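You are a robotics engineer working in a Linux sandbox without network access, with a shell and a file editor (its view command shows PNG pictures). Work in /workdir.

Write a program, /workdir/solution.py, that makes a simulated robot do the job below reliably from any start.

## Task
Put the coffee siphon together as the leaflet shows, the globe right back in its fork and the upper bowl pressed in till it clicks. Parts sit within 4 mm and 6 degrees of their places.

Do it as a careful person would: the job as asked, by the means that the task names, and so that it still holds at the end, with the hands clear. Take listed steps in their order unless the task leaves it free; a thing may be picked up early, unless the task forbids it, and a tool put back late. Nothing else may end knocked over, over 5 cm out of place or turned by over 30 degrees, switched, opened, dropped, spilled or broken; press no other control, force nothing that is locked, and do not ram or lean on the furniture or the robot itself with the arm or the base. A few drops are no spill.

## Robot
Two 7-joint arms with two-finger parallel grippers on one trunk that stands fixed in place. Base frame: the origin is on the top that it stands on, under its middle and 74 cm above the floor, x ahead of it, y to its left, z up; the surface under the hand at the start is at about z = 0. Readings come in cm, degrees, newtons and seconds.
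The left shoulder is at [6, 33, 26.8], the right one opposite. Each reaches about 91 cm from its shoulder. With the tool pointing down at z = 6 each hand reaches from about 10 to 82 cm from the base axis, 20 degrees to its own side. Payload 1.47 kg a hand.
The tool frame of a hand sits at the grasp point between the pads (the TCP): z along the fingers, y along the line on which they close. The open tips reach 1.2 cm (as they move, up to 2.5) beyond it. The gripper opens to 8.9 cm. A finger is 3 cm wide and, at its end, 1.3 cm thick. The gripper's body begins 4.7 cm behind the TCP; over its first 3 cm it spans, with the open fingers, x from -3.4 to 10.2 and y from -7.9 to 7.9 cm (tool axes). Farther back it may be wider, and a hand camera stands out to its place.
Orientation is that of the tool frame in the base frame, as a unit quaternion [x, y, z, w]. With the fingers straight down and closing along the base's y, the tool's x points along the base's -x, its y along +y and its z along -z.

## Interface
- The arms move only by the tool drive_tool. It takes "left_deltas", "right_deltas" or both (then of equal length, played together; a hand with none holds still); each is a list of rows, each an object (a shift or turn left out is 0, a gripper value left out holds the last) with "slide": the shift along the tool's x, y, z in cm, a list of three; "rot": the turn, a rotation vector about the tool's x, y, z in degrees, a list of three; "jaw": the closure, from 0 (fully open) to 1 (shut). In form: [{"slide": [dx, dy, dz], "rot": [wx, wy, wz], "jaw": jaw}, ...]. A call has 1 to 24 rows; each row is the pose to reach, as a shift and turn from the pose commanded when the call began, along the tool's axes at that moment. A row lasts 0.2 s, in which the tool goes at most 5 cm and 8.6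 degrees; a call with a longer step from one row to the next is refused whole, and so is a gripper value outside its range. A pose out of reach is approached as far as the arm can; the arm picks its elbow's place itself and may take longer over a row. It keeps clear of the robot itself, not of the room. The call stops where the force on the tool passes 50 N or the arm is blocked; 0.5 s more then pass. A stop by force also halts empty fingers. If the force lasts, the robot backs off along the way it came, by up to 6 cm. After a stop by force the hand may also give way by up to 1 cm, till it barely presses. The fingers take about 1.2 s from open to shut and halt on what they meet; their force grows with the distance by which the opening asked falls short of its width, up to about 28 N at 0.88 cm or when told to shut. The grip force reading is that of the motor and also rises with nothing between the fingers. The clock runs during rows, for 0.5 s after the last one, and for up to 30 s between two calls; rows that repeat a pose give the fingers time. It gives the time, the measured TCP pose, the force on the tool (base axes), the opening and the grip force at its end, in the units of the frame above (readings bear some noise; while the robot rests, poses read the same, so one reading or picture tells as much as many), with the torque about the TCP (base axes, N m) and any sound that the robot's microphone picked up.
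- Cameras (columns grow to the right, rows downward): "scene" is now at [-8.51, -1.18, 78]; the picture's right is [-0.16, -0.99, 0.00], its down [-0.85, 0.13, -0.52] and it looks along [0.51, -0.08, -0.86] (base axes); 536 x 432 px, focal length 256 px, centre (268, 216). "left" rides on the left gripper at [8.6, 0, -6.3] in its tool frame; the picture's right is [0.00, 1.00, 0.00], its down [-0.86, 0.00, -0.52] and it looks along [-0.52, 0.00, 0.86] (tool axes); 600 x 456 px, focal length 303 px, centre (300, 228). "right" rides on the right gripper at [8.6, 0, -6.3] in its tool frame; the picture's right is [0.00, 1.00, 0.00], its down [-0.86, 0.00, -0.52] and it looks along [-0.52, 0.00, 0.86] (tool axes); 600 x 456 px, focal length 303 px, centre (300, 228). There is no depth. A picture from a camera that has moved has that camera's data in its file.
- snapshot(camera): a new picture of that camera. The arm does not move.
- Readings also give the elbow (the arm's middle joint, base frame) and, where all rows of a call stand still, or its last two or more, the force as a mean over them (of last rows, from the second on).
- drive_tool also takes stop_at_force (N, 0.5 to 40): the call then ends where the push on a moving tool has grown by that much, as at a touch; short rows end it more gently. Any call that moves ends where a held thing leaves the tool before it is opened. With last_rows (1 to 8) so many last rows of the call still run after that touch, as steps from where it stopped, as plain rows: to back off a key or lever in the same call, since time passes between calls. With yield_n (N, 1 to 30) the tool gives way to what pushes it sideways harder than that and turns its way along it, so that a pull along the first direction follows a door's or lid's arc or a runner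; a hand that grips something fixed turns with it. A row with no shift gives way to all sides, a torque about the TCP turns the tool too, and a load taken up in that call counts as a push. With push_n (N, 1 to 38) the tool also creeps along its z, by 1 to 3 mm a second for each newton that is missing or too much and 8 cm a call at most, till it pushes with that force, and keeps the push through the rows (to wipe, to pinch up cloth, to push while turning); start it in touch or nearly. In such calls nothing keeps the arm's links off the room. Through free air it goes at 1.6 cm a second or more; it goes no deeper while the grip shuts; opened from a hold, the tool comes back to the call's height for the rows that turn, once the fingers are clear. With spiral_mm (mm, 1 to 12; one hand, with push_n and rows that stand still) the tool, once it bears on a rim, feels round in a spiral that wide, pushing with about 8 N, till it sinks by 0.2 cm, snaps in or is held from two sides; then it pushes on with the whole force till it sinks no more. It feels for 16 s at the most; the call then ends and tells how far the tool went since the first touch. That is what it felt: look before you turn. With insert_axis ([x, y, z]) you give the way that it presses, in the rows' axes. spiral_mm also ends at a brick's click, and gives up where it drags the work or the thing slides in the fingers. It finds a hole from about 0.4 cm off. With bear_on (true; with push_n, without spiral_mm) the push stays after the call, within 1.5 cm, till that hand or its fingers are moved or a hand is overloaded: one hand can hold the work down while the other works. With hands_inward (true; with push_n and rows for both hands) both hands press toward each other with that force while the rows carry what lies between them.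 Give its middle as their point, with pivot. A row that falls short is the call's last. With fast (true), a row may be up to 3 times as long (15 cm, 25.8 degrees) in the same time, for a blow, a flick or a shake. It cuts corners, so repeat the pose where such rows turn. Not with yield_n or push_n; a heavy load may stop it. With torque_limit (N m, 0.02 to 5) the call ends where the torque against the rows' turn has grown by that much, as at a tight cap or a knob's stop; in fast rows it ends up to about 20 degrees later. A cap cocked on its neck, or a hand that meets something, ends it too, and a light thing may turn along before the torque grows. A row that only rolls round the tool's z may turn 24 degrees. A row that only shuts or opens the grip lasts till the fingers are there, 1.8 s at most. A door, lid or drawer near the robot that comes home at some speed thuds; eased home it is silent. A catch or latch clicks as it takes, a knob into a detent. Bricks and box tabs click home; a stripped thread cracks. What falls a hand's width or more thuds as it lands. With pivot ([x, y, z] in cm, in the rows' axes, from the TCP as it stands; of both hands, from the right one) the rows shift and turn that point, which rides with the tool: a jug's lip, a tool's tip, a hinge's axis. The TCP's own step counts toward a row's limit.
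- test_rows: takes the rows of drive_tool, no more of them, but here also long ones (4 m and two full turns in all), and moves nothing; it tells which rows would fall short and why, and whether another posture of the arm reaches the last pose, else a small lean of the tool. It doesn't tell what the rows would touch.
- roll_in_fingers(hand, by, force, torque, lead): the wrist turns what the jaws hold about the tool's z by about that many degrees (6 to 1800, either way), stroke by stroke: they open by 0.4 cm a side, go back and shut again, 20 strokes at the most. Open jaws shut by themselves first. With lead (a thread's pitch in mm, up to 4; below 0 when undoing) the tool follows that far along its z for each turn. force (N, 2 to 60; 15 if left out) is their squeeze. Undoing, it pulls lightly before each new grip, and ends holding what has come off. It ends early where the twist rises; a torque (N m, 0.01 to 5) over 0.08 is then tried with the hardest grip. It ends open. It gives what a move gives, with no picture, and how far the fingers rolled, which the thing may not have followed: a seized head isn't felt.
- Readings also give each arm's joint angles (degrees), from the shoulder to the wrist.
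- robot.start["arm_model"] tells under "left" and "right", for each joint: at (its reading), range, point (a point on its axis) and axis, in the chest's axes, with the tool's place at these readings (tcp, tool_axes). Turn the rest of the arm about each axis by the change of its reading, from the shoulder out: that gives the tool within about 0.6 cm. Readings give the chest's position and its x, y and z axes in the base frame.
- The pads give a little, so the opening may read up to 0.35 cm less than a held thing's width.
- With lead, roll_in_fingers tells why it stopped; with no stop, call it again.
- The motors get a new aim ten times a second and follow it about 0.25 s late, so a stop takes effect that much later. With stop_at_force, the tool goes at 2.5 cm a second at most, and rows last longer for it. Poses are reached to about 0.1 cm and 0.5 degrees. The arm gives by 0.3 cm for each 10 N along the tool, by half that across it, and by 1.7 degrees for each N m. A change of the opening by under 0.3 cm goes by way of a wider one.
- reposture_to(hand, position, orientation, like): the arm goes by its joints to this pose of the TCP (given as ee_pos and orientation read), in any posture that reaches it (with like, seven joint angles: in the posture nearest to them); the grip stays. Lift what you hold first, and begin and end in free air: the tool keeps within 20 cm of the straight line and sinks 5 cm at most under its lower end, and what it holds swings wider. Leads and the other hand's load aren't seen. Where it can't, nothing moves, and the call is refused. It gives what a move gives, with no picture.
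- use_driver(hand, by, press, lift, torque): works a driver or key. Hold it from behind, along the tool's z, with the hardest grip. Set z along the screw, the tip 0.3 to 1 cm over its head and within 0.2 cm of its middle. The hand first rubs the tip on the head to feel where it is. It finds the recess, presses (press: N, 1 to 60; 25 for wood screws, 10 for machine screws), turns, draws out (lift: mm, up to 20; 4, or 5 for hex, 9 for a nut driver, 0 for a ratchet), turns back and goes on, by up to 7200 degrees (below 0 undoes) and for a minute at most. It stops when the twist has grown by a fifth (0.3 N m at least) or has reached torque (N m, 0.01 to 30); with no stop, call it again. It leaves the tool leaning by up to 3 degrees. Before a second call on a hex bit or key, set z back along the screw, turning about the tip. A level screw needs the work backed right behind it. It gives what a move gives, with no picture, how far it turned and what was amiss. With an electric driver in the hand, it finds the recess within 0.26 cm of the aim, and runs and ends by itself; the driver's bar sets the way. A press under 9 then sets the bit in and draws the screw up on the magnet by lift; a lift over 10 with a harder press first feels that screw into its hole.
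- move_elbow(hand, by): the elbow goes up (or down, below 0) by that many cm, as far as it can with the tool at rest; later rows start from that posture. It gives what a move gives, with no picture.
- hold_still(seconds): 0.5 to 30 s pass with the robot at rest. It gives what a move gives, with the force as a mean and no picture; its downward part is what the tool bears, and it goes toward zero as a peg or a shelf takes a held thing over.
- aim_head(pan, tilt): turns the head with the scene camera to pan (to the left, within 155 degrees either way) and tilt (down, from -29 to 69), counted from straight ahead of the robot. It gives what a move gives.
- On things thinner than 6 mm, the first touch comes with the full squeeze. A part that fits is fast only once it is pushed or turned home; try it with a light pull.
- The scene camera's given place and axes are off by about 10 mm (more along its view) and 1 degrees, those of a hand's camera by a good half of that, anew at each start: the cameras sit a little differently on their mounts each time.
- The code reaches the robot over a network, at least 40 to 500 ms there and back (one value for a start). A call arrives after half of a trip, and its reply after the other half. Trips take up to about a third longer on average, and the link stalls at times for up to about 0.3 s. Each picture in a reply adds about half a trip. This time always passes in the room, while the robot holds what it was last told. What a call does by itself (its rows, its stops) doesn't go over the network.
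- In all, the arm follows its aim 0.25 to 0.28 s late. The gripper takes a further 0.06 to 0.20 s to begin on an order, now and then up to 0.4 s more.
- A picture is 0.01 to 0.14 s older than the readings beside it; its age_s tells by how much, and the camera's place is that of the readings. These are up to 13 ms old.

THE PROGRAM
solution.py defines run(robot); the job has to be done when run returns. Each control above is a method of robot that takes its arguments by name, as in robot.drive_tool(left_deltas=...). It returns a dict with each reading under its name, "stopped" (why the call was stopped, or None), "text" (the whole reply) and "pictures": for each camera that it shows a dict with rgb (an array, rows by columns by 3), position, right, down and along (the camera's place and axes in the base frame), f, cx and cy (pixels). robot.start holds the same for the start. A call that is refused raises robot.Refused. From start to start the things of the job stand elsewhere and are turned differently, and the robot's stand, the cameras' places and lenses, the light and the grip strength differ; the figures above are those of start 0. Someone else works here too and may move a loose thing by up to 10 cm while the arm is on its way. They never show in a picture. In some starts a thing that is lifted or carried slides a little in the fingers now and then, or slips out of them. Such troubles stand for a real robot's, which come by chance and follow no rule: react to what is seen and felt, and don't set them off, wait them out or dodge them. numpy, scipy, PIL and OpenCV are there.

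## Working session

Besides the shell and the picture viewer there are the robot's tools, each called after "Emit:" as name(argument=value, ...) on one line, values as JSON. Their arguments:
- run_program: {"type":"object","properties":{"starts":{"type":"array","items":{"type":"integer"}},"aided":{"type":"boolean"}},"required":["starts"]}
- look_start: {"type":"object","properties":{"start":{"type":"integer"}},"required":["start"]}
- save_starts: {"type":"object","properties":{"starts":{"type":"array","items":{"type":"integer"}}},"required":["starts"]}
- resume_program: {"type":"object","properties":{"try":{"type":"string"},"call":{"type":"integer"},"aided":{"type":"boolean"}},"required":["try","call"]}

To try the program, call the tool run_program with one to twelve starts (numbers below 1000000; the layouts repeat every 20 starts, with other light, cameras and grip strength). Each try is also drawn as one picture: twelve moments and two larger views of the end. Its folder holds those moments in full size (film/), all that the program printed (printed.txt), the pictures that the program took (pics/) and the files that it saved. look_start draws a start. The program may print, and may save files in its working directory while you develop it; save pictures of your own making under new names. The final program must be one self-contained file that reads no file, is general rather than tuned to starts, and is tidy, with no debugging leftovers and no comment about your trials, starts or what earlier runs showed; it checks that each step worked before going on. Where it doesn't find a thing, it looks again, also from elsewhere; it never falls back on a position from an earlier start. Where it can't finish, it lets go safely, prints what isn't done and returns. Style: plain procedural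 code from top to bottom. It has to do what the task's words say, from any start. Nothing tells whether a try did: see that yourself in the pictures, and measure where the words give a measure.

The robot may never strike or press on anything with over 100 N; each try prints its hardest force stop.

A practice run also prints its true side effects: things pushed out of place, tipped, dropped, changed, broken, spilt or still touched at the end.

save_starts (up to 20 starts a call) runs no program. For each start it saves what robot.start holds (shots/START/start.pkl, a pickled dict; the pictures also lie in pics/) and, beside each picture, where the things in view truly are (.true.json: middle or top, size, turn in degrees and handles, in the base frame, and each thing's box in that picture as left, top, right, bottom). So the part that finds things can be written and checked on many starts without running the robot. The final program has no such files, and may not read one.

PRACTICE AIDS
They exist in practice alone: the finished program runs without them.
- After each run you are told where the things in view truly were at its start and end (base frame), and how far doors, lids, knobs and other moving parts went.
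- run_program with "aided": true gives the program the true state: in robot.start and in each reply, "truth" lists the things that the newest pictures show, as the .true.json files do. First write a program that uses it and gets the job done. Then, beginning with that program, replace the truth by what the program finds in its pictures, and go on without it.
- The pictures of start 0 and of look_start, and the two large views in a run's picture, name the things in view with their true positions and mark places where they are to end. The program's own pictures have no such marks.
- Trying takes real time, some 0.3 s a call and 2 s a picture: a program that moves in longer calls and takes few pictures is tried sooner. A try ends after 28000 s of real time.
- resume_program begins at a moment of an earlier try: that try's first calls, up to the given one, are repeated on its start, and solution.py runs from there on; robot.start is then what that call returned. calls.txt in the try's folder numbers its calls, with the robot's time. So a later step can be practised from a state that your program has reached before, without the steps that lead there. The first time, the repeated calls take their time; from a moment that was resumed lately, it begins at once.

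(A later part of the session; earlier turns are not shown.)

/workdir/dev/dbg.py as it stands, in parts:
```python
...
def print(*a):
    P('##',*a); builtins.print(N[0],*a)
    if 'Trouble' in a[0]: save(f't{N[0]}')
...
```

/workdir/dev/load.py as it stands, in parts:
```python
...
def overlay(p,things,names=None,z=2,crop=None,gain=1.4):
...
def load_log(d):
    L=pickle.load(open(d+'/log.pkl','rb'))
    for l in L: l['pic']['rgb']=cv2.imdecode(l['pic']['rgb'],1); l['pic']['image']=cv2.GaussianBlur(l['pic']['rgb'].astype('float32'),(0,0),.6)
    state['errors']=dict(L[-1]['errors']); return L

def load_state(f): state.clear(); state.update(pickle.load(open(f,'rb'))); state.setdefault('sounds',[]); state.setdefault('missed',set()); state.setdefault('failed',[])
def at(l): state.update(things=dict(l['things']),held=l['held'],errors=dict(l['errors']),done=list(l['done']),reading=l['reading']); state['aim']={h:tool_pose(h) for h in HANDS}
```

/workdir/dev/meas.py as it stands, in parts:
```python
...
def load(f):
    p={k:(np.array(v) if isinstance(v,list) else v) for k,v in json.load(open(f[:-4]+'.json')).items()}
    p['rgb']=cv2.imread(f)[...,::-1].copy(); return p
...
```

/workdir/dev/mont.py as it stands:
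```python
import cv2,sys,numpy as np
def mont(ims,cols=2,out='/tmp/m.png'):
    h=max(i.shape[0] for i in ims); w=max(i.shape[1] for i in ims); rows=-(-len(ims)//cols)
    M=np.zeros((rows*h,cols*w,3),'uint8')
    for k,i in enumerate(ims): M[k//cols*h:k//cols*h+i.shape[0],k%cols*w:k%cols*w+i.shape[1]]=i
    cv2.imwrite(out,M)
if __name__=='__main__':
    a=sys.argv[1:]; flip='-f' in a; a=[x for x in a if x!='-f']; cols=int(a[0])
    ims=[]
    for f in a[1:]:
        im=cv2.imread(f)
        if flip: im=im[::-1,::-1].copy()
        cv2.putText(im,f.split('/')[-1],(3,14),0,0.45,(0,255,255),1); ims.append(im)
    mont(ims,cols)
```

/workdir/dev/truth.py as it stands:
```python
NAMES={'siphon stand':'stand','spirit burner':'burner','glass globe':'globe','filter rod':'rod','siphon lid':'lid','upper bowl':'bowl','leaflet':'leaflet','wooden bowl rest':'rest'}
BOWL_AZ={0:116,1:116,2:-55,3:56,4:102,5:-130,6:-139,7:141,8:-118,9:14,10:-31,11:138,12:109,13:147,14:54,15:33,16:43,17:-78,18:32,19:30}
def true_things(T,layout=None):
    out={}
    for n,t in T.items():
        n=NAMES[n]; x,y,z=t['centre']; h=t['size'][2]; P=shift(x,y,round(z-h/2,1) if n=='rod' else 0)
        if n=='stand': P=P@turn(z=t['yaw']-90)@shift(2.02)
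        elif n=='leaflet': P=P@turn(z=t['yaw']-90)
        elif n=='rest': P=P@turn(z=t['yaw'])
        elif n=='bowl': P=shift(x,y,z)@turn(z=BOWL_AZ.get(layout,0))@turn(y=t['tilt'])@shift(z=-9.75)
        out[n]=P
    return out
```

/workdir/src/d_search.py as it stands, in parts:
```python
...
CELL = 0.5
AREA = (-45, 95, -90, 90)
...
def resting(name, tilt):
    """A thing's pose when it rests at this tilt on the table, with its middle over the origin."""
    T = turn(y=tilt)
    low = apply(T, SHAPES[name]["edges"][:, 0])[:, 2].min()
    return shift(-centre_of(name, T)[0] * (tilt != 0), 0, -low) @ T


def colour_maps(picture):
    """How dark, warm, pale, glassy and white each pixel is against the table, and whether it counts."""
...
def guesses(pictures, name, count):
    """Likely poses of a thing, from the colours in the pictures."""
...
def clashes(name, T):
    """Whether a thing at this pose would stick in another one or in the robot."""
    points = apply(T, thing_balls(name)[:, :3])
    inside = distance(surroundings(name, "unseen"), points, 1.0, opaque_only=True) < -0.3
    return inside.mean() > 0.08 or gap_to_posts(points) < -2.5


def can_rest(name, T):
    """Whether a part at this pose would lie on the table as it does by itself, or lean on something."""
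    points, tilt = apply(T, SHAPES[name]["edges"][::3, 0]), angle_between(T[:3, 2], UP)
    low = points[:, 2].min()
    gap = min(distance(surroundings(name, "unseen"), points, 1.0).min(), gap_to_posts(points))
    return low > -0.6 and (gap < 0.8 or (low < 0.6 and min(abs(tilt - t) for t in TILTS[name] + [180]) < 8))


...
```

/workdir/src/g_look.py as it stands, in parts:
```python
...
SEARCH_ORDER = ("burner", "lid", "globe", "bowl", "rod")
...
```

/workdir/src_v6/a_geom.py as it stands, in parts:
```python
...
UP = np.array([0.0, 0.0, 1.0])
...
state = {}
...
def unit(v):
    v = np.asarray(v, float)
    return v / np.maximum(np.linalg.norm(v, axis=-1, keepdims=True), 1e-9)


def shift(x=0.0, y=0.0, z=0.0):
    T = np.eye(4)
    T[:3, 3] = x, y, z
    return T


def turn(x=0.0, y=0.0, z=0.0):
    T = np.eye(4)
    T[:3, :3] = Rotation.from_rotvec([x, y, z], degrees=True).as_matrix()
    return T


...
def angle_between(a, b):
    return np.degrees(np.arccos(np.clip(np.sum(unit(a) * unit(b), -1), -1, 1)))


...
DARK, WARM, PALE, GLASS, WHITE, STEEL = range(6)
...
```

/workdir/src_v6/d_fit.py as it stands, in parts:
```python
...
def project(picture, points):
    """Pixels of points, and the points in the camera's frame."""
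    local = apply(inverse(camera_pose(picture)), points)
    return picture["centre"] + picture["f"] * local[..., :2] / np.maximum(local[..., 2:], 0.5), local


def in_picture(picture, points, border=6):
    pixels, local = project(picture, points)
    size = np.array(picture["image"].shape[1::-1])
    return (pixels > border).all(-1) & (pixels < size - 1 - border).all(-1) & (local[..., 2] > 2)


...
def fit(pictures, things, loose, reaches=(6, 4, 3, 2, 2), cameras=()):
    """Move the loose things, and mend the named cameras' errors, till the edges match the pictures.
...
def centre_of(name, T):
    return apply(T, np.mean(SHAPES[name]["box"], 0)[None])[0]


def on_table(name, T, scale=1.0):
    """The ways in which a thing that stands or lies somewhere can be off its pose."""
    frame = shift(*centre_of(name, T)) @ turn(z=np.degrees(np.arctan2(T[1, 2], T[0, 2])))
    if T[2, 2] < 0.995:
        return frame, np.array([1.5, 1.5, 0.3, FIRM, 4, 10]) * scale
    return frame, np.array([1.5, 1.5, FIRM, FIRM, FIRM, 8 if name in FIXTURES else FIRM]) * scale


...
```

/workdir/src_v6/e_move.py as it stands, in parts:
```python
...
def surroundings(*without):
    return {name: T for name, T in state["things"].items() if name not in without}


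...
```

```bash
cd /workdir; grep -v "recognise \(stand\|rest\|leaflet\|bowl\|rod\)\|in_place" runs/040_start307/log.txt | cut -c1-200 | head -70
```

```text
[40 t88 p9] survey [] stand[  6.  -12.5   8.9]@0 rest[ 26.4 -27.3   5.2]@0 leaflet[48.7 14.  13.3]@0 burner[ 7.  19.9  2.3]@0 lid[7.8 8.9 1.5]@0 globe[23.8  4.8  5.6]@0 bowl[25.3 -8.   2.5]@79 rod[ 28
[40 t88 p9] INSTALL burner real 264
[40 t88 p9]  take burner right cost 8.4 tilt 42 w 7.5
[48 t136 p11]   confirm burner:0.84/95 lid:0.84/43 [ 0.07 -0.18  0.  ] err[-0.   -0.13  0.  ] tilt 0.0/0
[51 t140 p12]   confirm burner:0.85/90 lid:0.76/27 [ 0.03 -0.04 -0.  ] err[ 0.03 -0.18  0.  ] tilt 0.0/0
[54 t150 p12]   lifted w4.84 g23.6 F[0.1, 0.4, -1.3] M[-0.01, 0.0, -0.01] z11.61
[57 t155 p13]   brought 0.5 [24. 21.  0.] w4.8 g22.7 F[-0.5, 0.6, -1.8] M[-0.01, -0.03, 0.01] z12.65
[59 t160 p13]     drive_tool right w4.8 g22.6 F[0.2, -0.1, 0.2] M[-0.02, -0.03, -0.01] z4.51 stopped in row 2 (right hand): the force on the tool changed by as much as was asked; the  []
[66 t180 p14]  aside ('burner', 'burner', 8.579455753378001) True
[66 t180 p14]  take burner left cost 8.4 tilt 42 w 7.5
[73 t196 p16]   confirm burner:0.81/107 globe:0.00/0 [-0.17  0.04  0.  ] err[-0.01 -0.08  0.  ] tilt 0.0/0
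[76 t200 p17]   confirm burner:0.86/99 globe:0.00/0 [-0.02  0.04  0.  ] err[-0.03 -0.03  0.  ] tilt 0.0/0
[79 t209 p17]   lifted w4.89 g24.3 F[-0.1, 0.3, -0.2] M[0.0, -0.01, 0.02] z11.61
[82 t218 p18]   brought 2.4 0.0 w4.89 g23.2 F[-0.2, -0.7, 0.1] M[0.02, -0.03, -0.02] z7.85
[99 t252 p23]   measure True 3 burner:0.67/180 stand:0.68/966 slid [ 0.14  0.1  -0.09 -1.96] host [ 0.08 -0.01 -0.04] err[-0.13 -0.06  0.05] tilt 4.7/7
[109 t279 p25]   measure True 2 burner:0.70/131 stand:0.64/587 slid [ 0.03 -0.    0.02 -0.03] host [-0.06 -0.04  0.01] err[-0.22 -0.1   0.09] tilt 5.1/7
[112 t284 p25]     drive_tool left w4.89 g24.2 F[1.0, -0.2, -0.1] M[0.02, 0.0, -0.02] z5.02 stopped in row 6 (left hand): the force on the tool changed by as much as was asked; the c []
[113 t286 p25]   insert True w4.89 g22.7 F[1.0, 0.3, -0.6] M[-0.02, 0.0, -0.01] z5.05 off [-0.09 -0.08  0.16 -0.09  0.08]
[134 t327 p29] INSTALL globe real 587
[134 t327 p29]  take globe left cost 6.2 tilt -0 w 7.5
[141 t340 p31]   confirm globe:0.70/152 bowl:0.58/122 lid:0.87/53 [0.1  0.02 0.  ] err[ 0.01 -0.05 -0.01] tilt 0.0/0
[144 t344 p32]    confirm raised globe:0.03/155 bowl:0.59/124 lid:0.40/58
[144 t344 p32] ## Trouble: the globe is not where it was.
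[188 t446 p43]   recognise lid True 1 lid:0.67/353
[188 t446 p43]   recognise globe False 8 globe:0.23/495
[201 t499 p46]   recognise globe False 5 globe:0.15/334
[215 t547 p49]   recognise globe False 5 globe:0.16/354
[226 t581 p52]   recognise globe False 5 globe:0.11/402
[226 t581 p52]   examined globe False globe:0.11/402  [9.9, 4.9, 3.5]
[280 t712 p63]   recognise lid True 1 lid:0.67/551
[280 t712 p63]   recognise globe False 7 globe:0.19/1138
[293 t771 p66]   recognise globe False 5 globe:0.18/311
[311 t831 p69]   recognise globe False 5 globe:0.22/299
[311 t831 p69]   examined globe False globe:0.22/299  [9.9, 4.9, 3.5]
[311 t831 p69] survey ['burner'] stand[  6.  -12.5   8.8]@0 rest[ 26.5 -27.3   5.2]@0 leaflet[48.7 14.  13.3]@0 burner[  8.  -12.6   3.7]@0 lid[7.5 9.7 1.5]@0 bowl[25.6 -7.6  2.5]@80 rod[ 28.1 -31.5  
[311 t831 p69] INSTALL globe real 1168
[311 t831 p69] ## Trouble: the globe is nowhere to be seen.
[349 t916 p80]   recognise lid True 1 lid:0.64/287
[349 t916 p80]   recognise globe False 7 globe:0.23/530
[363 t973 p83]   recognise globe False 5 globe:0.17/289
[375 t1012 p86]   recognise globe False 5 globe:0.16/367
[375 t1012 p86]   examined globe False globe:0.16/367  [9.9, 4.9, 3.5]
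[420 t1127 p97]   recognise lid True 1 lid:0.67/617
[420 t1127 p97]   recognise globe False 7 globe:0.43/405
[434 t1187 p100]   recognise globe False 5 globe:0.18/304
[446 t1222 p103]   recognise globe False 5 globe:0.17/306
[446 t1222 p103]   examined globe False globe:0.17/306  [9.9, 4.9, 3.5]
[446 t1222 p103] survey ['burner'] stand[  6.  -12.5   8.8]@0 rest[ 26.5 -27.3   5.2]@0 leaflet[48.7 14.  13.3]@0 burner[  8.  -12.6   3.7]@0 lid[7.5 9.7 1.5]@0 bowl[25.6 -7.6  2.5]@80 rod[ 28.1 -31.5
[446 t1222 p103] INSTALL globe real 1545
[446 t1222 p103] ## Trouble: the globe is nowhere to be seen.
[486 t1322 p114]   recognise lid True 1 lid:0.67/342
[486 t1322 p114]   recognise globe False 7 globe:0.23/559
[503 t1384 p117]   recognise globe False 5 globe:0.15/276
[513 t1418 p120]   recognise globe False 5 globe:0.15/364
[513 t1418 p120]   examined globe False globe:0.15/364  [9.9, 4.9, 3.5]
[561 t1552 p130]   recognise lid True 1 lid:0.66/625
[561 t1552 p130]   recognise globe False 7 globe:0.22/1019
[577 t1621 p133]   recognise globe False 5 globe:0.16/269
[589 t1661 p136]   recognise globe False 5 globe:0.15/272
[589 t1661 p136]   examined globe False globe:0.15/272  [9.9, 4.9, 3.5]
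[589 t1661 p136] survey ['burner'] stand[  6.  -12.5   8.8]@0 rest[ 26.5 -27.3   5.2]@0 leaflet[48.7 14.  13.3]@0 burner[  8.  -12.6   3.7]@0 lid[7.5 9.6 1.5]@0 bowl[25.6 -7.6  2.6]@80 rod[ 28.1 -31.5
[589 t1661 p136] INSTALL globe real 1914
[589 t1661 p136] ## Trouble: the globe is nowhere to be seen.
[624 t1745 p147]   recognise lid True 1 lid:0.64/349
[624 t1745 p147]   recognise globe False 7 globe:0.20/619
[638 t1806 p150]   recognise globe False 5 globe:0.14/295
[650 t1848 p153]   recognise globe False 5 globe:0.16/316
[650 t1848 p153]   examined globe False globe:0.16/316  [9.9, 4.9, 3.5]
[702 t1988 p164]   recognise lid True 1 lid:0.64/626
[702 t1988 p164]   recognise globe False 7 globe:0.41/438
```

View /workdir/runs/040_start307/film.png

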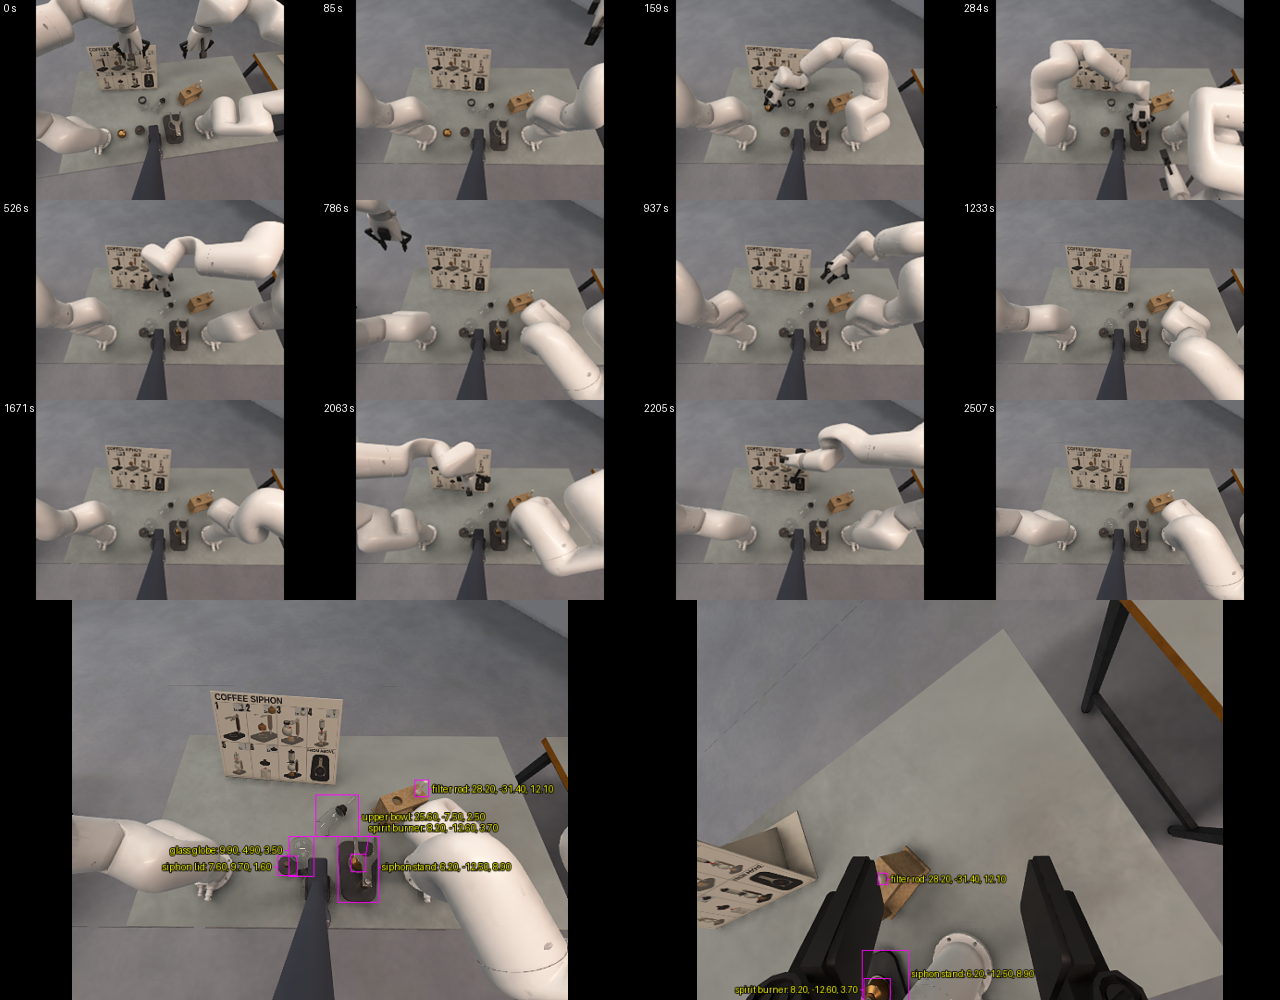

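```bash
cd /workdir; cat > /tmp/a.py <<'E'
exec(open('/workdir/dev/load.py').read())
d='runs/040_start307'
load_state(d+'/state_t311.pkl'); L=load_log(d)
ims=[]; c=np.array([9.9,4.9,3.5])
for i in range(31,43):
    at(L[i]); p=L[i]['pic']
    ims.append(cv2.resize(overlay(p,L[i]['things'],['stand'],3,(c,180),1.2),(360,360)))
cv2.imwrite('/tmp/v.png',np.vstack([np.hstack(ims[k:k+4]) for k in (0,4,8)]))
at(L[43]); ps=[l['pic'] for l in L[32:43]]
print(state['things'].keys())
for s,T in guesses(ps,'globe',30): print(round(float(s),2),centre_of('globe',T),T[:3,2],clashes('globe',T))
th=surroundings('unseen'); best=None
for a in range(0,360,20):
    T=shift(9.9,4.9)@turn(z=a)@resting('globe',102)
    f,s=fit(ps,{**th,'globe':T},{'globe':on_table('globe',T,2)},(10,7,5,3,2,2))
    if best is None or s['globe'][0]>best[0][0]: best=s['globe'],f['globe']
print(best[0],centre_of('globe',best[1]),best[1][:3,2],clashes('globe',best[1]),can_rest('globe',best[1]))
E
OMP_NUM_THREADS=1 python /tmp/a.py
```

```text
dict_keys(['burner', 'unseen', 'stand', 'rest', 'leaflet', 'lid', 'bowl', 'rod'])
0.31 [22.5  -4.5   3.56] [ 0.75 -0.63 -0.21] False
0.31 [34.5  -1.    3.56] [ 0.98  0.   -0.21] False
0.29 [21.   -6.5   3.56] [ 0.96 -0.17 -0.21] False
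0.27 [35.    2.    3.56] [ 0.92 -0.33 -0.21] False
0.26 [18.   -6.5   3.56] [-0.85 -0.49 -0.21] False
0.25 [31.   -8.5   3.56] [-0.96  0.17 -0.21] False
0.25 [23.5  -3.5   3.56] [ 0.33 -0.92 -0.21] False
0.24 [44.5  10.    3.56] [-0.98  0.   -0.21] False
0.23 [ 26.   -13.5    3.56] [ 0.17  0.96 -0.21] False
0.23 [ 28.   -13.     3.56] [-0.49  0.85 -0.21] False
0.22 [41.5   2.    3.56] [-0.17 -0.96 -0.21] False
0.22 [ 32.5  -83.5    3.56] [-0.92  0.33 -0.21] False
0.22 [20.5  52.    3.56] [ 0.    0.98 -0.21] False
0.22 [40.    6.5   3.56] [ 0.17 -0.96 -0.21] False
0.22 [19.   -9.5   3.56] [-0.96 -0.17 -0.21] False
0.22 [36.5   5.    3.56] [ 0.75 -0.63 -0.21] False
0.22 [ 30.   -12.     3.56] [-0.85  0.49 -0.21] False
0.22 [10.    7.    3.56] [-0.75 -0.63 -0.21] False
0.21 [ 20.5  -84.5    3.56] [ 0.49  0.85 -0.21] False
0.21 [40.5  -7.5   3.56] [ 0.    0.98 -0.21] False
0.21 [45.5  30.    3.56] [-0.98  0.   -0.21] False
0.21 [29.5  -4.    3.56] [-0.75 -0.63 -0.21] False
0.21 [44.   -0.5   3.56] [-0.96  0.17 -0.21] False
0.21 [41.5  12.5   3.56] [-0.   -0.98 -0.21] False
0.21 [35.5  -5.    3.56] [ 0.92  0.33 -0.21] False
0.21 [ 23.5  -86.5    3.56] [ 0.49  0.85 -0.21] False
0.2 [ 19.   -16.     3.56] [-0.96  0.17 -0.21] False
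0.2 [42.5   6.    3.56] [-0.33 -0.92 -0.21] False
0.2 [15.   -3.5   3.56] [-0.49 -0.85 -0.21] False
0.2 [26.   -3.    3.56] [-0.17 -0.96 -0.21] False
(np.float64(0.5254994458164168), np.float64(518.7337775640005)) [9.87 4.93 3.49] [-0.96 -0.2  -0.19] False True
```

View /tmp/v.png

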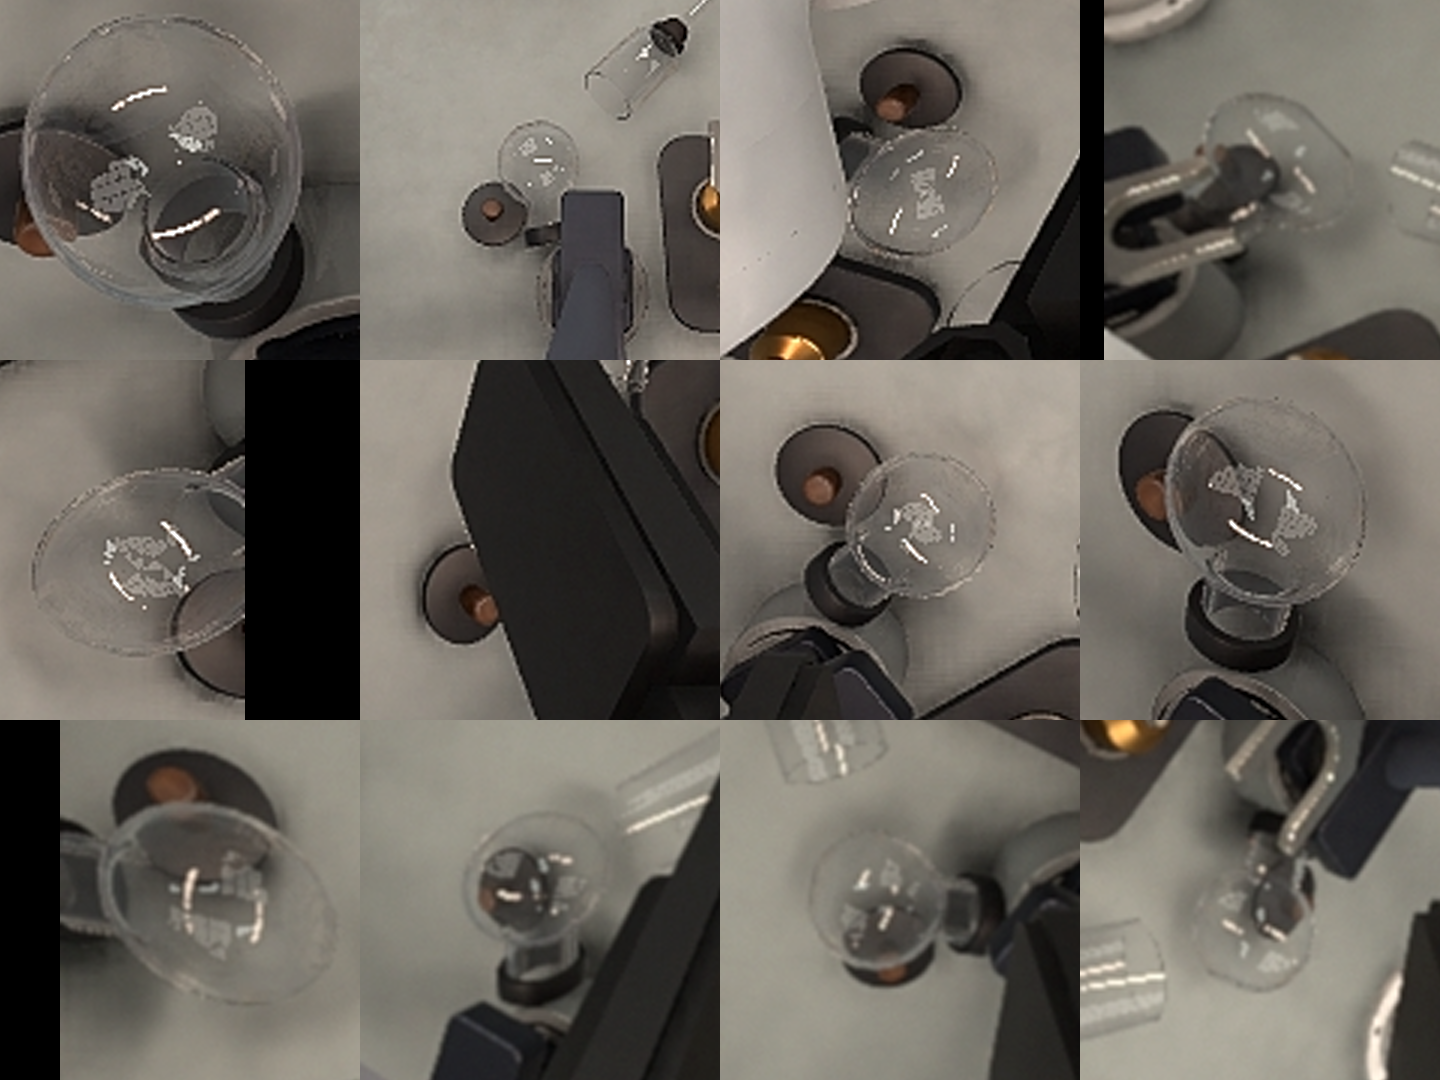

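```bash
cd /workdir; cat > dev/mk_surveys.py <<'E'
# collect overview picture sets with the truth, for testing the search
import re,os
exec(open('/workdir/dev/load.py').read())
os.makedirs('/tmp/sv',exist_ok=True)
for d in sorted(glob.glob('runs/03[3789]_*')+glob.glob('runs/04*_*')):
    if not os.path.exists(d+'/log.pkl'): continue
    if glob.glob(f'/tmp/sv/{d[5:]}_*'): continue
    txt=open(d+'/log.txt').read()
    Ns=[int(m[1]) for m in re.finditer(r' p(\d+)\]   recognise stand True 1',txt)]
    m=re.search(r' p(\d+)\] survey',txt); first=int(m[1]) if m else None
    if not first: continue
    L=pickle.load(open(d+'/log.pkl','rb')); st=pickle.load(open(sorted(glob.glob(d+'/state_*.pkl'))[0],'rb')); k=0
    for N in [first]+Ns:
        if N>=len(L): continue
        i0=max(i for i in range(N-2) if [L[j]['pic']['camera'] for j in range(i,i+3)]==['scene','left','right'] and 'unseen' in L[i]['things'])
        truth={}
        for l in L[i0:N]: truth.update(l['truth'])
        if k>3: break
        k+=1
        pickle.dump(dict(pics=[l['pic'] for l in L[i0:N]],truth=truth,after={k:v for k,v in L[N].items() if k!='pic'},before={k:v for k,v in L[i0].items() if k!='pic'},arms=st['arms'],first=N==first),open(f'/tmp/sv/{d[5:]}_{N}.pkl','wb'))
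E
OMP_NUM_THREADS=1 python dev/mk_surveys.py; ls /tmp/sv | wc -l; du -sh /tmp/sv
cat > dev/t_bulb.py <<'E'
exec(open('/workdir/dev/load.py').read())
def load_sv(f):
    D=pickle.load(open(f,'rb')); state.clear(); state.update(arms=D['arms'],booked={},plans=0,troubles=[],doubted=set()); at(D['after'])
    for p in D['pics']: p['rgb']=cv2.imdecode(p['rgb'],1); p['image']=cv2.GaussianBlur(p['rgb'].astype('float32'),(0,0),.6); p.pop('maps',None)
    return D
def bulbs(pictures,area,R=3.88,dr=(0.7,),blur=0.8):
    x, y = np.meshgrid(np.arange(area[0], area[1], CELL), np.arange(area[2], area[3], CELL))
    centres=np.stack([x,y,0*x+3.85],-1).reshape(-1,3); total=np.zeros(len(centres)); weight=np.full(len(centres),0.7*20)
    for picture in pictures:
        maps,counts=colour_maps(picture); line=cv2.GaussianBlur(maps[GLASS],(0,0),blur)
        shown=in_picture(picture,centres,-20); local=project(picture,centres[shown])[1]
        u=unit(np.cross(local,[0,1,0])); v=unit(np.cross(local,u))
        a=np.arange(20)*np.pi/10
        ring=(np.cos(a)[:,None]*u[:,None]+np.sin(a)[:,None]*v[:,None]).astype(np.float32); local=local[:,None].astype(np.float32)
        def along(image,r):
            P=local+r*ring; px=(picture['centre']+picture['f']*P[...,:2]/np.maximum(P[...,2:],.5)).astype(np.float32)
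            return np.concatenate([cv2.remap(image,part,None,cv2.INTER_LINEAR) for part in np.array_split(px,len(px)//30000+1)])
        if not shown.any(): continue
        w=along(counts,R)
        total[shown]+=(w*(along(line,R)-np.max([along(line,R+d) for d in dr],0))).sum(1); weight[shown]+=w.sum(1)
    return (total/weight).reshape(x.shape).astype(np.float32)
if __name__=='__main__':
  ims=[]
  for f in sorted(glob.glob('/tmp/sv/*.pkl')):
    t=pickle.load(open(f,'rb'))['truth'].get('globe')
    if not t or t['tilt']<45 or t['centre'][2]>6: continue
    D=load_sv(f); out=[]
    for kw in (dict(),dict(dr=(.7,-.7)),dict(dr=(.6,1.1)),dict(blur=1.3,dr=(.9,))):
        t0=time.time(); m=bulbs(D['pics'],AREA,**kw); dt=time.time()-t0
        x, y = np.meshgrid(np.arange(AREA[0], AREA[1], CELL), np.arange(AREA[2], AREA[3], CELL)); near=np.hypot(x-t['centre'][0],y-t['centre'][1])<3
        out.append(f"{m[near].max():.2f}/{m[~near].max():.2f}")
    print(f[8:],len(D['pics']),t['centre'],*out,f'{dt:.1f}s',flush=True)
E
OMP_NUM_THREADS=1 python dev/t_bulb.py
```

```text
95
264M	/tmp/sv
037_start219_21.pkl 9 [71.2, -21.2, 3.6] 0.22/0.15 0.07/0.13 0.19/0.13 0.22/0.15 3.1s
037_start279_21.pkl 9 [70.5, -33.7, 3.6] 0.29/0.13 0.13/0.10 0.26/0.11 0.25/0.15 2.9s
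038_start237_52.pkl 11 [36.8, -33.0, 3.6] 0.20/0.14 0.03/0.09 0.15/0.11 0.20/0.14 3.8s
038_start237_69.pkl 11 [37.8, -34.4, 3.5] 0.28/0.16 0.07/0.10 0.24/0.13 0.27/0.15 4.0s
039_start219_21.pkl 9 [40.3, -30.2, 3.6] 0.21/0.16 0.06/0.14 0.16/0.13 0.20/0.16 3.0s
039_start246_23.pkl 9 [58.8, -13.4, 3.6] 0.29/0.13 0.13/0.12 0.25/0.11 0.24/0.13 2.8s
039_start258_40.pkl 11 [20.6, -15.4, 3.6] 0.24/0.14 0.14/0.09 0.20/0.11 0.22/0.14 3.7s
039_start258_56.pkl 10 [20.6, -15.4, 3.6] 0.26/0.15 0.16/0.11 0.22/0.13 0.22/0.14 3.4s
039_start258_73.pkl 11 [20.6, -15.4, 3.6] 0.24/0.14 0.13/0.10 0.20/0.11 0.22/0.14 3.3s
039_start299_36.pkl 9 [29.4, -27.3, 3.6] 0.14/0.13 0.02/0.09 0.10/0.12 0.15/0.14 2.6s
039_start299_74.pkl 11 [10.2, 4.7, 3.6] 0.19/0.13 0.09/0.11 0.16/0.12 0.18/0.12 3.7s
040_start307_43.pkl 11 [9.9, 4.9, 3.5] 0.27/0.17 0.12/0.10 0.22/0.14 0.26/0.18 3.0s
040_start307_63.pkl 11 [9.9, 4.9, 3.5] 0.30/0.16 0.15/0.12 0.27/0.13 0.29/0.17 3.3s
040_start307_80.pkl 11 [9.9, 4.9, 3.5] 0.25/0.18 0.08/0.11 0.21/0.15 0.25/0.18 3.2s
040_start318_40.pkl 11 [31.4, -4.0, 3.6] 0.30/0.14 0.18/0.10 0.26/0.11 0.28/0.15 3.7s
040_start319_21.pkl 9 [55.9, -26.6, 3.6] 0.37/0.17 0.16/0.08 0.33/0.13 0.32/0.16 2.7s
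```

```bash
cd /workdir; cat > dev/t_rank.py <<'E'
import sys
exec(open('/workdir/dev/load.py').read())
def load_sv(f):
    D=pickle.load(open(f,'rb')); state.clear(); state.update(arms=D['arms'],booked={},plans=0,troubles=[],doubted=set()); at(D['after'])
    for p in D['pics']: p['rgb']=cv2.imdecode(p['rgb'],1); p['image']=cv2.GaussianBlur(p['rgb'].astype('float32'),(0,0),.6); p.pop('maps',None)
    return D
if __name__=='__main__':
  names=sys.argv[1].split(',')
  for f in sorted(glob.glob('/tmp/sv/*.pkl'))[int(sys.argv[2])::2]:
    D=load_sv(f); out=[]; known=dict(state['things'])
    for n in names:
        t=D['truth'].get(n)
        if not t or n in state['done'] or (state['held'] and state['held'][1]==n) or t['centre'][2]>9 or t['centre'][2]<0: continue
        state['things']={k:v for k,v in known.items() if k!=n and not (D['first'] and k in SEARCH_ORDER[SEARCH_ORDER.index(n):])}
        g=guesses(D['pics'],n,12); g=[(s,T) for s,T in g if not clashes(n,T)]
        k=[i for i,(s,T) in enumerate(g) if np.linalg.norm(centre_of(n,T)-t['centre'])<1.6 and abs(angle_between(T[:3,2],UP)-t['tilt'])<25]
        far=[s for s,T in g if np.linalg.norm(centre_of(n,T)-t['centre'])>4]
        out.append(f"{n}@{t['tilt']}:{k[0] if k else 'X'}({g[k[0]][0]/max(far+[.01]) if k else 0:.1f})")
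    print(f[8:-4],*out,flush=True)
E
export OMP_NUM_THREADS=1 OPENBLAS_NUM_THREADS=1; time ( (python dev/t_rank.py burner,lid,globe,bowl,rod 0 > /tmp/r0.txt 2>&1 &  python dev/t_rank.py burner,lid,globe,bowl,rod 1 > /tmp/r1.txt 2>&1; wait) ); sort /tmp/r0.txt /tmp/r1.txt > /tmp/rank_old.txt; cat /tmp/rank_old.txt | sed 's/_start/_/'
```

```text
033_160_89 lid@0:0(80.2)
033_160_9 burner@0:0(80.8) lid@0:0(80.0) globe@0:0(1.8) bowl@86:0(1.4)
033_161_9 burner@0:0(77.3) lid@0:0(77.0) globe@0:0(1.5) bowl@79:0(1.8)
033_162_9 burner@0:0(78.8) lid@0:0(1.6) globe@0:0(1.7) bowl@79:0(1.9)
033_163_88 lid@0:0(77.8)
033_163_9 burner@0:0(83.4) lid@0:0(81.2) globe@0:0(1.8) bowl@79:0(1.5)
033_164_23 lid@0:0(78.8) globe@0:0(1.6) bowl@79:0(1.4)
033_164_9 burner@0:0(76.9) lid@0:0(80.7) globe@0:0(1.9) bowl@79:0(1.7)
033_165_9 burner@0:0(77.8) lid@0:0(79.6) globe@0:0(1.9) bowl@79:0(1.6)
033_166_103 lid@0:0(1.5) bowl@79:0(2.2)
033_166_120 lid@0:0(77.2) bowl@79:0(2.1)
033_166_77 lid@0:0(78.3) bowl@79:0(1.6)
033_166_9 burner@0:0(83.4) lid@0:0(75.0) globe@0:0(1.7) bowl@79:0(2.0)
033_167_9 burner@0:0(79.9) lid@0:0(1.4) globe@0:0(1.5) bowl@79:0(1.7)
033_168_9 burner@0:0(83.2) lid@0:0(76.1) globe@0:0(1.8) bowl@82:0(1.3)
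033_174_9 burner@0:0(72.8) lid@0:0(75.3) globe@0:0(1.5) bowl@79:0(1.3)
033_175_20 burner@0:0(83.3) lid@0:0(79.9) globe@0:0(2.0) bowl@77:0(1.2)
033_175_52 lid@0:0(79.9) globe@0:0(1.8) bowl@77:0(1.2)
033_175_89 lid@0:0(76.8) bowl@79:0(1.5)
033_175_9 burner@0:0(83.2) lid@0:0(79.7) globe@0:0(1.8) bowl@77:0(1.2)
033_179_27 burner@0:0(64.4) lid@0:0(1.4) globe@0:0(1.4) bowl@79:0(2.0)
033_179_9 burner@0:0(84.1) lid@0:0(66.7) globe@0:0(1.4) bowl@79:0(2.0)
037_219_109 lid@0:X(0.0)
037_219_21 burner@0:0(80.4) lid@0:0(79.2) globe@102:0(1.2) bowl@79:0(1.4)
037_219_9 burner@0:0(82.9) lid@0:0(73.3) globe@0:0(1.6) bowl@79:0(2.0)
037_239_9 burner@0:0(80.3) lid@0:0(70.4) globe@0:0(1.4) bowl@79:0(2.0)
037_259_9 burner@0:0(83.7) lid@0:0(68.0) globe@0:0(1.5) bowl@79:0(1.9)
037_279_21 burner@0:0(80.7) lid@0:0(79.9) globe@102:0(1.1) bowl@79:0(1.5)
037_279_73 lid@0:0(71.9) bowl@79:0(1.4)
037_279_9 burner@0:0(83.3) lid@0:0(72.8) globe@0:0(1.5) bowl@79:0(1.8)
038_219_36 lid@0:X(0.0) bowl@79:0(1.2)
038_219_40 lid@0:0(1.2) bowl@79:0(1.1)
038_219_50 lid@0:X(0.0) bowl@79:0(1.2)
038_219_9 burner@0:0(83.2) lid@0:0(73.2) globe@0:0(1.7) bowl@79:0(2.0)
038_221_20 burner@0:0(71.4) lid@0:0(77.9) globe@0:0(1.4) bowl@79:0(1.6)
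038_221_9 burner@0:0(78.8) lid@0:0(78.0) globe@0:0(1.4) bowl@79:0(1.6)
038_222_9 burner@0:0(79.2) lid@0:0(1.5) globe@0:0(1.6) bowl@79:0(1.8)
038_225_9 burner@0:0(77.2) lid@0:0(78.6) globe@0:0(2.0) bowl@79:0(1.4)
038_228_21 burner@0:0(82.1) lid@0:0(81.3) globe@0:0(1.5) bowl@82:0(1.3)
038_228_9 burner@0:0(81.8) lid@0:0(79.8) globe@0:0(1.6) bowl@82:0(1.2)
038_229_9 burner@0:0(81.9) lid@0:0(77.6) globe@0:0(1.9) bowl@82:0(1.6)
038_231_9 burner@0:0(77.0) lid@0:0(76.5) globe@0:0(1.8) bowl@79:0(1.5)
038_237_20 burner@0:0(1.4) lid@0:0(76.5) globe@0:0(1.6) bowl@79:0(1.6)
038_237_52 lid@0:0(72.7) globe@102:0(1.1) bowl@79:0(1.6)
038_237_69 lid@0:0(1.5) globe@101:0(1.2) bowl@79:0(1.5)
038_237_9 burner@0:0(76.6) lid@0:0(75.2) globe@0:0(1.5) bowl@79:0(1.7)
039_219_21 burner@0:0(80.3) lid@0:0(79.0) globe@102:0(1.3) bowl@79:0(1.2)
039_219_57 lid@0:0(72.5) globe@0:0(1.6) bowl@79:0(1.9)
039_219_9 burner@0:0(82.8) lid@0:0(73.2) globe@0:0(1.6) bowl@79:0(2.0)
039_237_9 burner@0:0(77.4) lid@0:0(73.6) globe@0:0(1.6) bowl@79:0(1.7)
039_240_20 burner@0:0(83.2) lid@0:0(76.3) globe@0:0(1.9) bowl@86:0(1.3)
039_240_9 burner@0:0(85.4) lid@0:0(76.4) globe@0:0(1.9) bowl@86:0(1.3)
039_243_9 burner@0:0(83.4) lid@0:0(80.2) globe@0:0(1.5) bowl@79:0(1.5)
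039_246_23 burner@0:0(83.2) lid@0:0(1.4) globe@102:0(1.5) bowl@79:0(1.5)
039_246_9 burner@0:0(84.1) lid@0:0(77.6) globe@0:0(1.7) bowl@79:0(1.9)
039_247_43 lid@0:0(1.3) bowl@79:0(1.5)
039_247_9 burner@0:0(78.5) lid@0:0(1.5) globe@0:0(1.7) bowl@79:0(1.7)
039_250_9 burner@0:0(84.5) lid@0:0(76.3) globe@0:0(1.5) bowl@79:0(1.9)
039_254_20 burner@0:0(75.4) lid@0:0(81.7) globe@0:0(1.3) bowl@79:0(1.5)
039_254_9 burner@0:0(74.8) lid@0:0(77.1) globe@0:0(1.5) bowl@79:0(1.3)
039_255_9 burner@0:0(85.3) lid@0:0(78.4) globe@0:0(1.8) bowl@77:0(1.4)
039_257_89 lid@0:0(83.7)
039_257_9 burner@0:0(78.0) lid@0:0(81.7) globe@0:0(1.4) bowl@79:0(1.7)
039_258_40 lid@0:0(85.4) globe@102:0(1.4) bowl@79:0(1.6)
039_258_56 lid@0:0(83.9) globe@102:0(1.3) bowl@79:0(1.4)
039_258_73 lid@0:0(86.1) globe@102:0(1.4) bowl@79:0(1.6)
039_258_9 burner@0:0(81.8) lid@0:0(84.2) globe@0:0(1.7) bowl@79:0(1.9)
039_299_21 burner@0:0(83.5) lid@0:0(73.9) globe@0:0(1.5) bowl@79:0(1.7)
039_299_36 burner@0:0(86.4) lid@0:0(1.4) globe@102:0(1.2) bowl@79:0(1.5)
039_299_74 lid@0:0(68.6) globe@102:2(1.0) bowl@79:0(1.7)
039_299_9 burner@0:0(85.0) lid@0:0(73.4) globe@0:0(1.5) bowl@79:0(1.6)
040_301_9 burner@0:0(79.9) lid@0:0(85.0) globe@0:0(1.6) bowl@79:0(1.6)
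040_302_9 burner@0:0(78.6) lid@0:0(75.7) globe@0:0(1.6) bowl@79:0(1.8)
040_303_25 lid@0:0(76.5) globe@0:0(1.5) bowl@79:0(1.8)
040_303_9 burner@0:0(85.4) lid@0:0(84.0) globe@0:0(1.5) bowl@79:0(1.5)
040_305_9 burner@0:0(75.6) lid@0:0(72.3) globe@0:0(1.6) bowl@79:0(1.7)
040_306_50 burner@0:X(0.0) lid@0:0(1.3) globe@0:0(1.5) bowl@79:0(1.4)
040_306_9 burner@0:0(78.5) lid@0:0(1.4) globe@0:0(1.6) bowl@79:0(1.7)
040_307_43 lid@0:0(1.0) globe@101:X(0.0) bowl@79:0(1.8)
040_307_63 lid@0:0(1.1) globe@101:X(0.0) bowl@79:0(2.1)
040_307_80 lid@0:0(1.0) globe@101:X(0.0) bowl@79:0(1.8)
040_307_9 burner@0:0(78.2) lid@0:0(1.4) globe@0:0(1.5) bowl@79:0(1.6)
040_308_9 burner@0:0(80.3) lid@0:0(76.8) globe@0:0(1.8) bowl@82:0(1.3)
040_311_20 burner@0:0(78.6) lid@0:0(79.4) globe@0:0(1.8) bowl@79:0(1.7)
040_311_41 lid@0:0(62.7) globe@0:0(1.4) bowl@79:0(1.6)
040_311_9 burner@0:0(79.7) lid@0:0(80.2) globe@0:0(1.8) bowl@79:0(1.7)
040_314_38 lid@0:0(81.1) globe@0:0(1.7) bowl@79:0(1.3)
040_314_9 burner@0:0(76.5) lid@0:0(78.8) globe@0:0(1.5) bowl@79:0(1.5)
040_317_21 burner@0:0(78.5) lid@0:0(75.2) globe@0:0(1.4) bowl@79:0(1.7)
040_317_71 lid@0:0(1.5) bowl@79:0(1.8)
040_317_9 burner@0:0(77.5) lid@0:0(74.4) globe@0:0(1.6) bowl@79:0(1.6)
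040_318_40 lid@0:0(78.2) globe@102:0(1.4) bowl@79:0(1.4)
040_318_9 burner@0:0(77.9) lid@0:0(76.0) globe@0:0(1.8) bowl@79:0(1.7)
040_319_21 burner@0:0(83.1) lid@0:0(1.3) globe@102:0(1.1) bowl@79:0(1.7)
040_319_9 burner@0:0(82.7) lid@0:0(1.4) globe@0:0(1.4) bowl@79:0(2.2)
real	3m51.703s
user	7m21.116s
sys	0m5.988s
```

```bash
cd /workdir; grep -h "seems_gone" runs/040_*/log.txt | cut -c1-150; grep -B8 -A12 "Trouble" runs/040_start306/log.txt | cut -c1-170
```

```text
[67 t172 p16]   seems_gone bowl ['left'] bowl:0.26/41 err[ 0.37 -0.43 -0.01] tilt 79.1/79
[70 t172 p19]   seems_gone bowl ['scene', 'left', 'right'] bowl:0.28/11 err[ 0.37 -0.43 -0.01] tilt 79.1/79
[55 t138 p14]   seems_gone rest ['right'] rest:0.28/130 err[0.08 0.04 0.  ] tilt 0.0/0
[80 t181 p22]   seems_gone rest ['right'] rest:0.21/135 err[0.08 0.04 0.  ] tilt 0.0/0
[183 t362 p50]   seems_gone stand ['left'] stand:0.31/103 err[0.1  0.03 0.  ] tilt 0.0/0
[42 t128 p10]   seems_gone bowl ['scene'] bowl:0.23/34 err[0.12 0.1  0.07] tilt 79.3/79
[45 t128 p13]   seems_gone lid ['scene'] lid:0.33/19 err[ 0.07  0.09 -0.05] tilt 0.0/0
[61 t161 p19]   seems_gone bowl ['scene'] bowl:0.24/34 err[0.12 0.1  0.07] tilt 79.3/79
[70 t179 p24]   seems_gone bowl ['scene'] bowl:0.23/34 err[0.12 0.1  0.07] tilt 79.3/79
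[73 t179 p27]   seems_gone lid ['scene'] lid:0.33/19 err[ 0.07  0.09 -0.05] tilt 0.0/0
[110 t240 p38]   seems_gone leaflet ['left'] leaflet:0.31/96 err[-0.08 -0.19 -0.02] tilt 0.0/0
[113 t240 p41]   seems_gone leaflet ['scene', 'left', 'right'] leaflet:0.00/0 err[-0.08 -0.19 -0.02] tilt 0.0/0
[167 t399 p54]   seems_gone bowl ['scene'] bowl:0.24/34 err[0.13 0.1  0.02] tilt 79.7/79
[170 t399 p57]   seems_gone lid ['scene'] lid:0.33/19 err[ 0.06  0.08 -0.05] tilt 0.0/0
[185 t428 p63]   seems_gone bowl ['scene'] bowl:0.24/34 err[0.13 0.1  0.02] tilt 79.7/79
[193 t436 p68]   seems_gone bowl ['scene'] bowl:0.24/34 err[0.13 0.1  0.02] tilt 79.7/79
[196 t436 p71]   seems_gone lid ['scene'] lid:0.32/19 err[ 0.06  0.08 -0.05] tilt 0.0/0
[205 t451 p76]   seems_gone bowl ['scene'] bowl:0.25/30 err[0.13 0.1  0.02] tilt 79.7/79
[208 t451 p79]   seems_gone lid ['scene'] lid:0.32/19 err[ 0.06  0.08 -0.05] tilt 0.0/0
[240 t506 p88]   seems_gone bowl ['scene'] bowl:0.24/34 err[0.13 0.1  0.02] tilt 79.7/79
[247 t519 p92]   seems_gone bowl ['scene'] bowl:0.24/34 err[0.13 0.1  0.02] tilt 79.7/79
[250 t519 p95]   seems_gone lid ['scene'] lid:0.33/19 err[ 0.06  0.08 -0.05] tilt 0.0/0
[256 t531 p99]   seems_gone bowl ['scene'] bowl:0.24/34 err[0.13 0.1  0.02] tilt 79.7/79
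[272 t560 p105]   seems_gone lid ['scene'] lid:0.33/19 err[ 0.06  0.08 -0.05] tilt 0.0/0
[281 t574 p110]   seems_gone lid ['scene'] lid:0.32/19 err[ 0.06  0.08 -0.05] tilt 0.0/0
[341 t681 p123]   seems_gone lid ['scene'] lid:0.33/19 err[ 0.06  0.08 -0.05] tilt 0.0/0
[362 t714 p131]   seems_gone lid ['scene'] lid:0.33/19 err[ 0.06  0.08 -0.05] tilt 0.0/0
[367 t720 p135]   seems_gone lid ['scene'] lid:0.33/19 err[ 0.06  0.08 -0.05] tilt 0.0/0
[411 t808 p147]   seems_gone lid ['scene'] lid:0.32/19 err[ 0.06  0.08 -0.05] tilt 0.0/0
[134 t339 p32]   seems_gone leaflet ['left'] leaflet:0.27/288 err[ 0.93 -0.77 -0.02] tilt 0.0/0
[137 t339 p35]   seems_gone leaflet ['scene', 'left', 'right'] leaflet:0.00/0 err[ 0.93 -0.77 -0.02] tilt 0.0/0
[188 t416 p44]   seems_gone rest ['right'] rest:0.26/128 err[-0.03 -0.04 -0.  ] tilt 0.0/0
[325 t729 p79]   seems_gone stand ['left'] stand:0.32/108 err[ 0.02  0.02 -0.03] tilt 0.0/0
[423 t992 p103]   seems_gone leaflet ['right'] leaflet:0.14/110 err[-0.25 -0.35 -0.02] tilt 0.0/0
[70 t179 p24]   seems_gone bowl ['scene'] bowl:0.23/34 err[0.12 0.1  0.07] tilt 79.3/79
[73 t179 p27]   seems_gone lid ['scene'] lid:0.33/19 err[ 0.07  0.09 -0.05] tilt 0.0/0
[88 t209 p34]   measure True 3 burner:0.81/172 stand:0.73/1271 slid [ 0.16  0.1  -0.04 -1.83] host [-0.04 -0.03 -0.02] err[0.   0.06 0.08] tilt 5.0/7
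[98 t222 p36]   measure True 2 burner:0.83/89 stand:0.71/551 slid [-0.05  0.01 -0.02  0.27] host [ 0.07 -0.05 -0.01] err[0.02 0.01 0.  ] tilt 5.3/7
[103 t230 p36]     drive_tool right w4.88 g21.1 F[-1.5, 1.3, 1.2] M[0.0, 0.03, 0.0] z5.15 stopped in row 6 (right hand): the force on the tool changed by as much as was a
[104 t232 p36]   insert True w4.88 g20.8 F[-1.7, 1.8, 1.9] M[0.03, 0.05, 0.02] z5.17 off [ 0.1   0.03  0.24 -0.29 -0.09]
[110 t240 p38]   seems_gone leaflet ['left'] leaflet:0.31/96 err[-0.08 -0.19 -0.02] tilt 0.0/0
[113 t240 p41]   seems_gone leaflet ['scene', 'left', 'right'] leaflet:0.00/0 err[-0.08 -0.19 -0.02] tilt 0.0/0
[113 t240 p41] ## Trouble: the leaflet is not where it was.
[154 t358 p50]   recognise stand True 1 stand:0.76/2090
[154 t358 p50]   recognise rest True 1 rest:0.69/1450
[154 t358 p50]   recognise leaflet True 1 leaflet:0.61/1816
[154 t358 p50]   recognise lid True 1 lid:0.80/247
[154 t358 p50]   recognise globe True 1 globe:0.70/443
[154 t358 p50]   recognise bowl True 1 bowl:0.53/492
[154 t358 p50]   recognise rod True 1 rod:0.61/167
[154 t358 p50]   recognise burner True 2 burner:0.68/360
[165 t390 p53]   recognise burner True 5 burner:0.57/81
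[165 t390 p53]   in_place burner True 3 burner:0.71/223 [ 0.03 -0.07 -0.05] 0.7 err[ 0.07  0.06 -0.07] tilt 0.7/0
[165 t390 p53]   examined burner [ 23.74 -12.18   3.68] burner:0.71/223 err[ 0.04  0.12 -0.02] tilt 0.0/0 [23.7, -12.3, 3.7]
[165 t390 p53] survey ['burner'] stand[ 22.4 -10.7   8.8]@0 rest[11.8  6.4  5.2]@0 leaflet[ 41.2 -53.3  13.3]@0 lid[26.3 10.4  1.5]@0 globe[ 47.5 -24.1   5.6]@0 bowl[38.6
```

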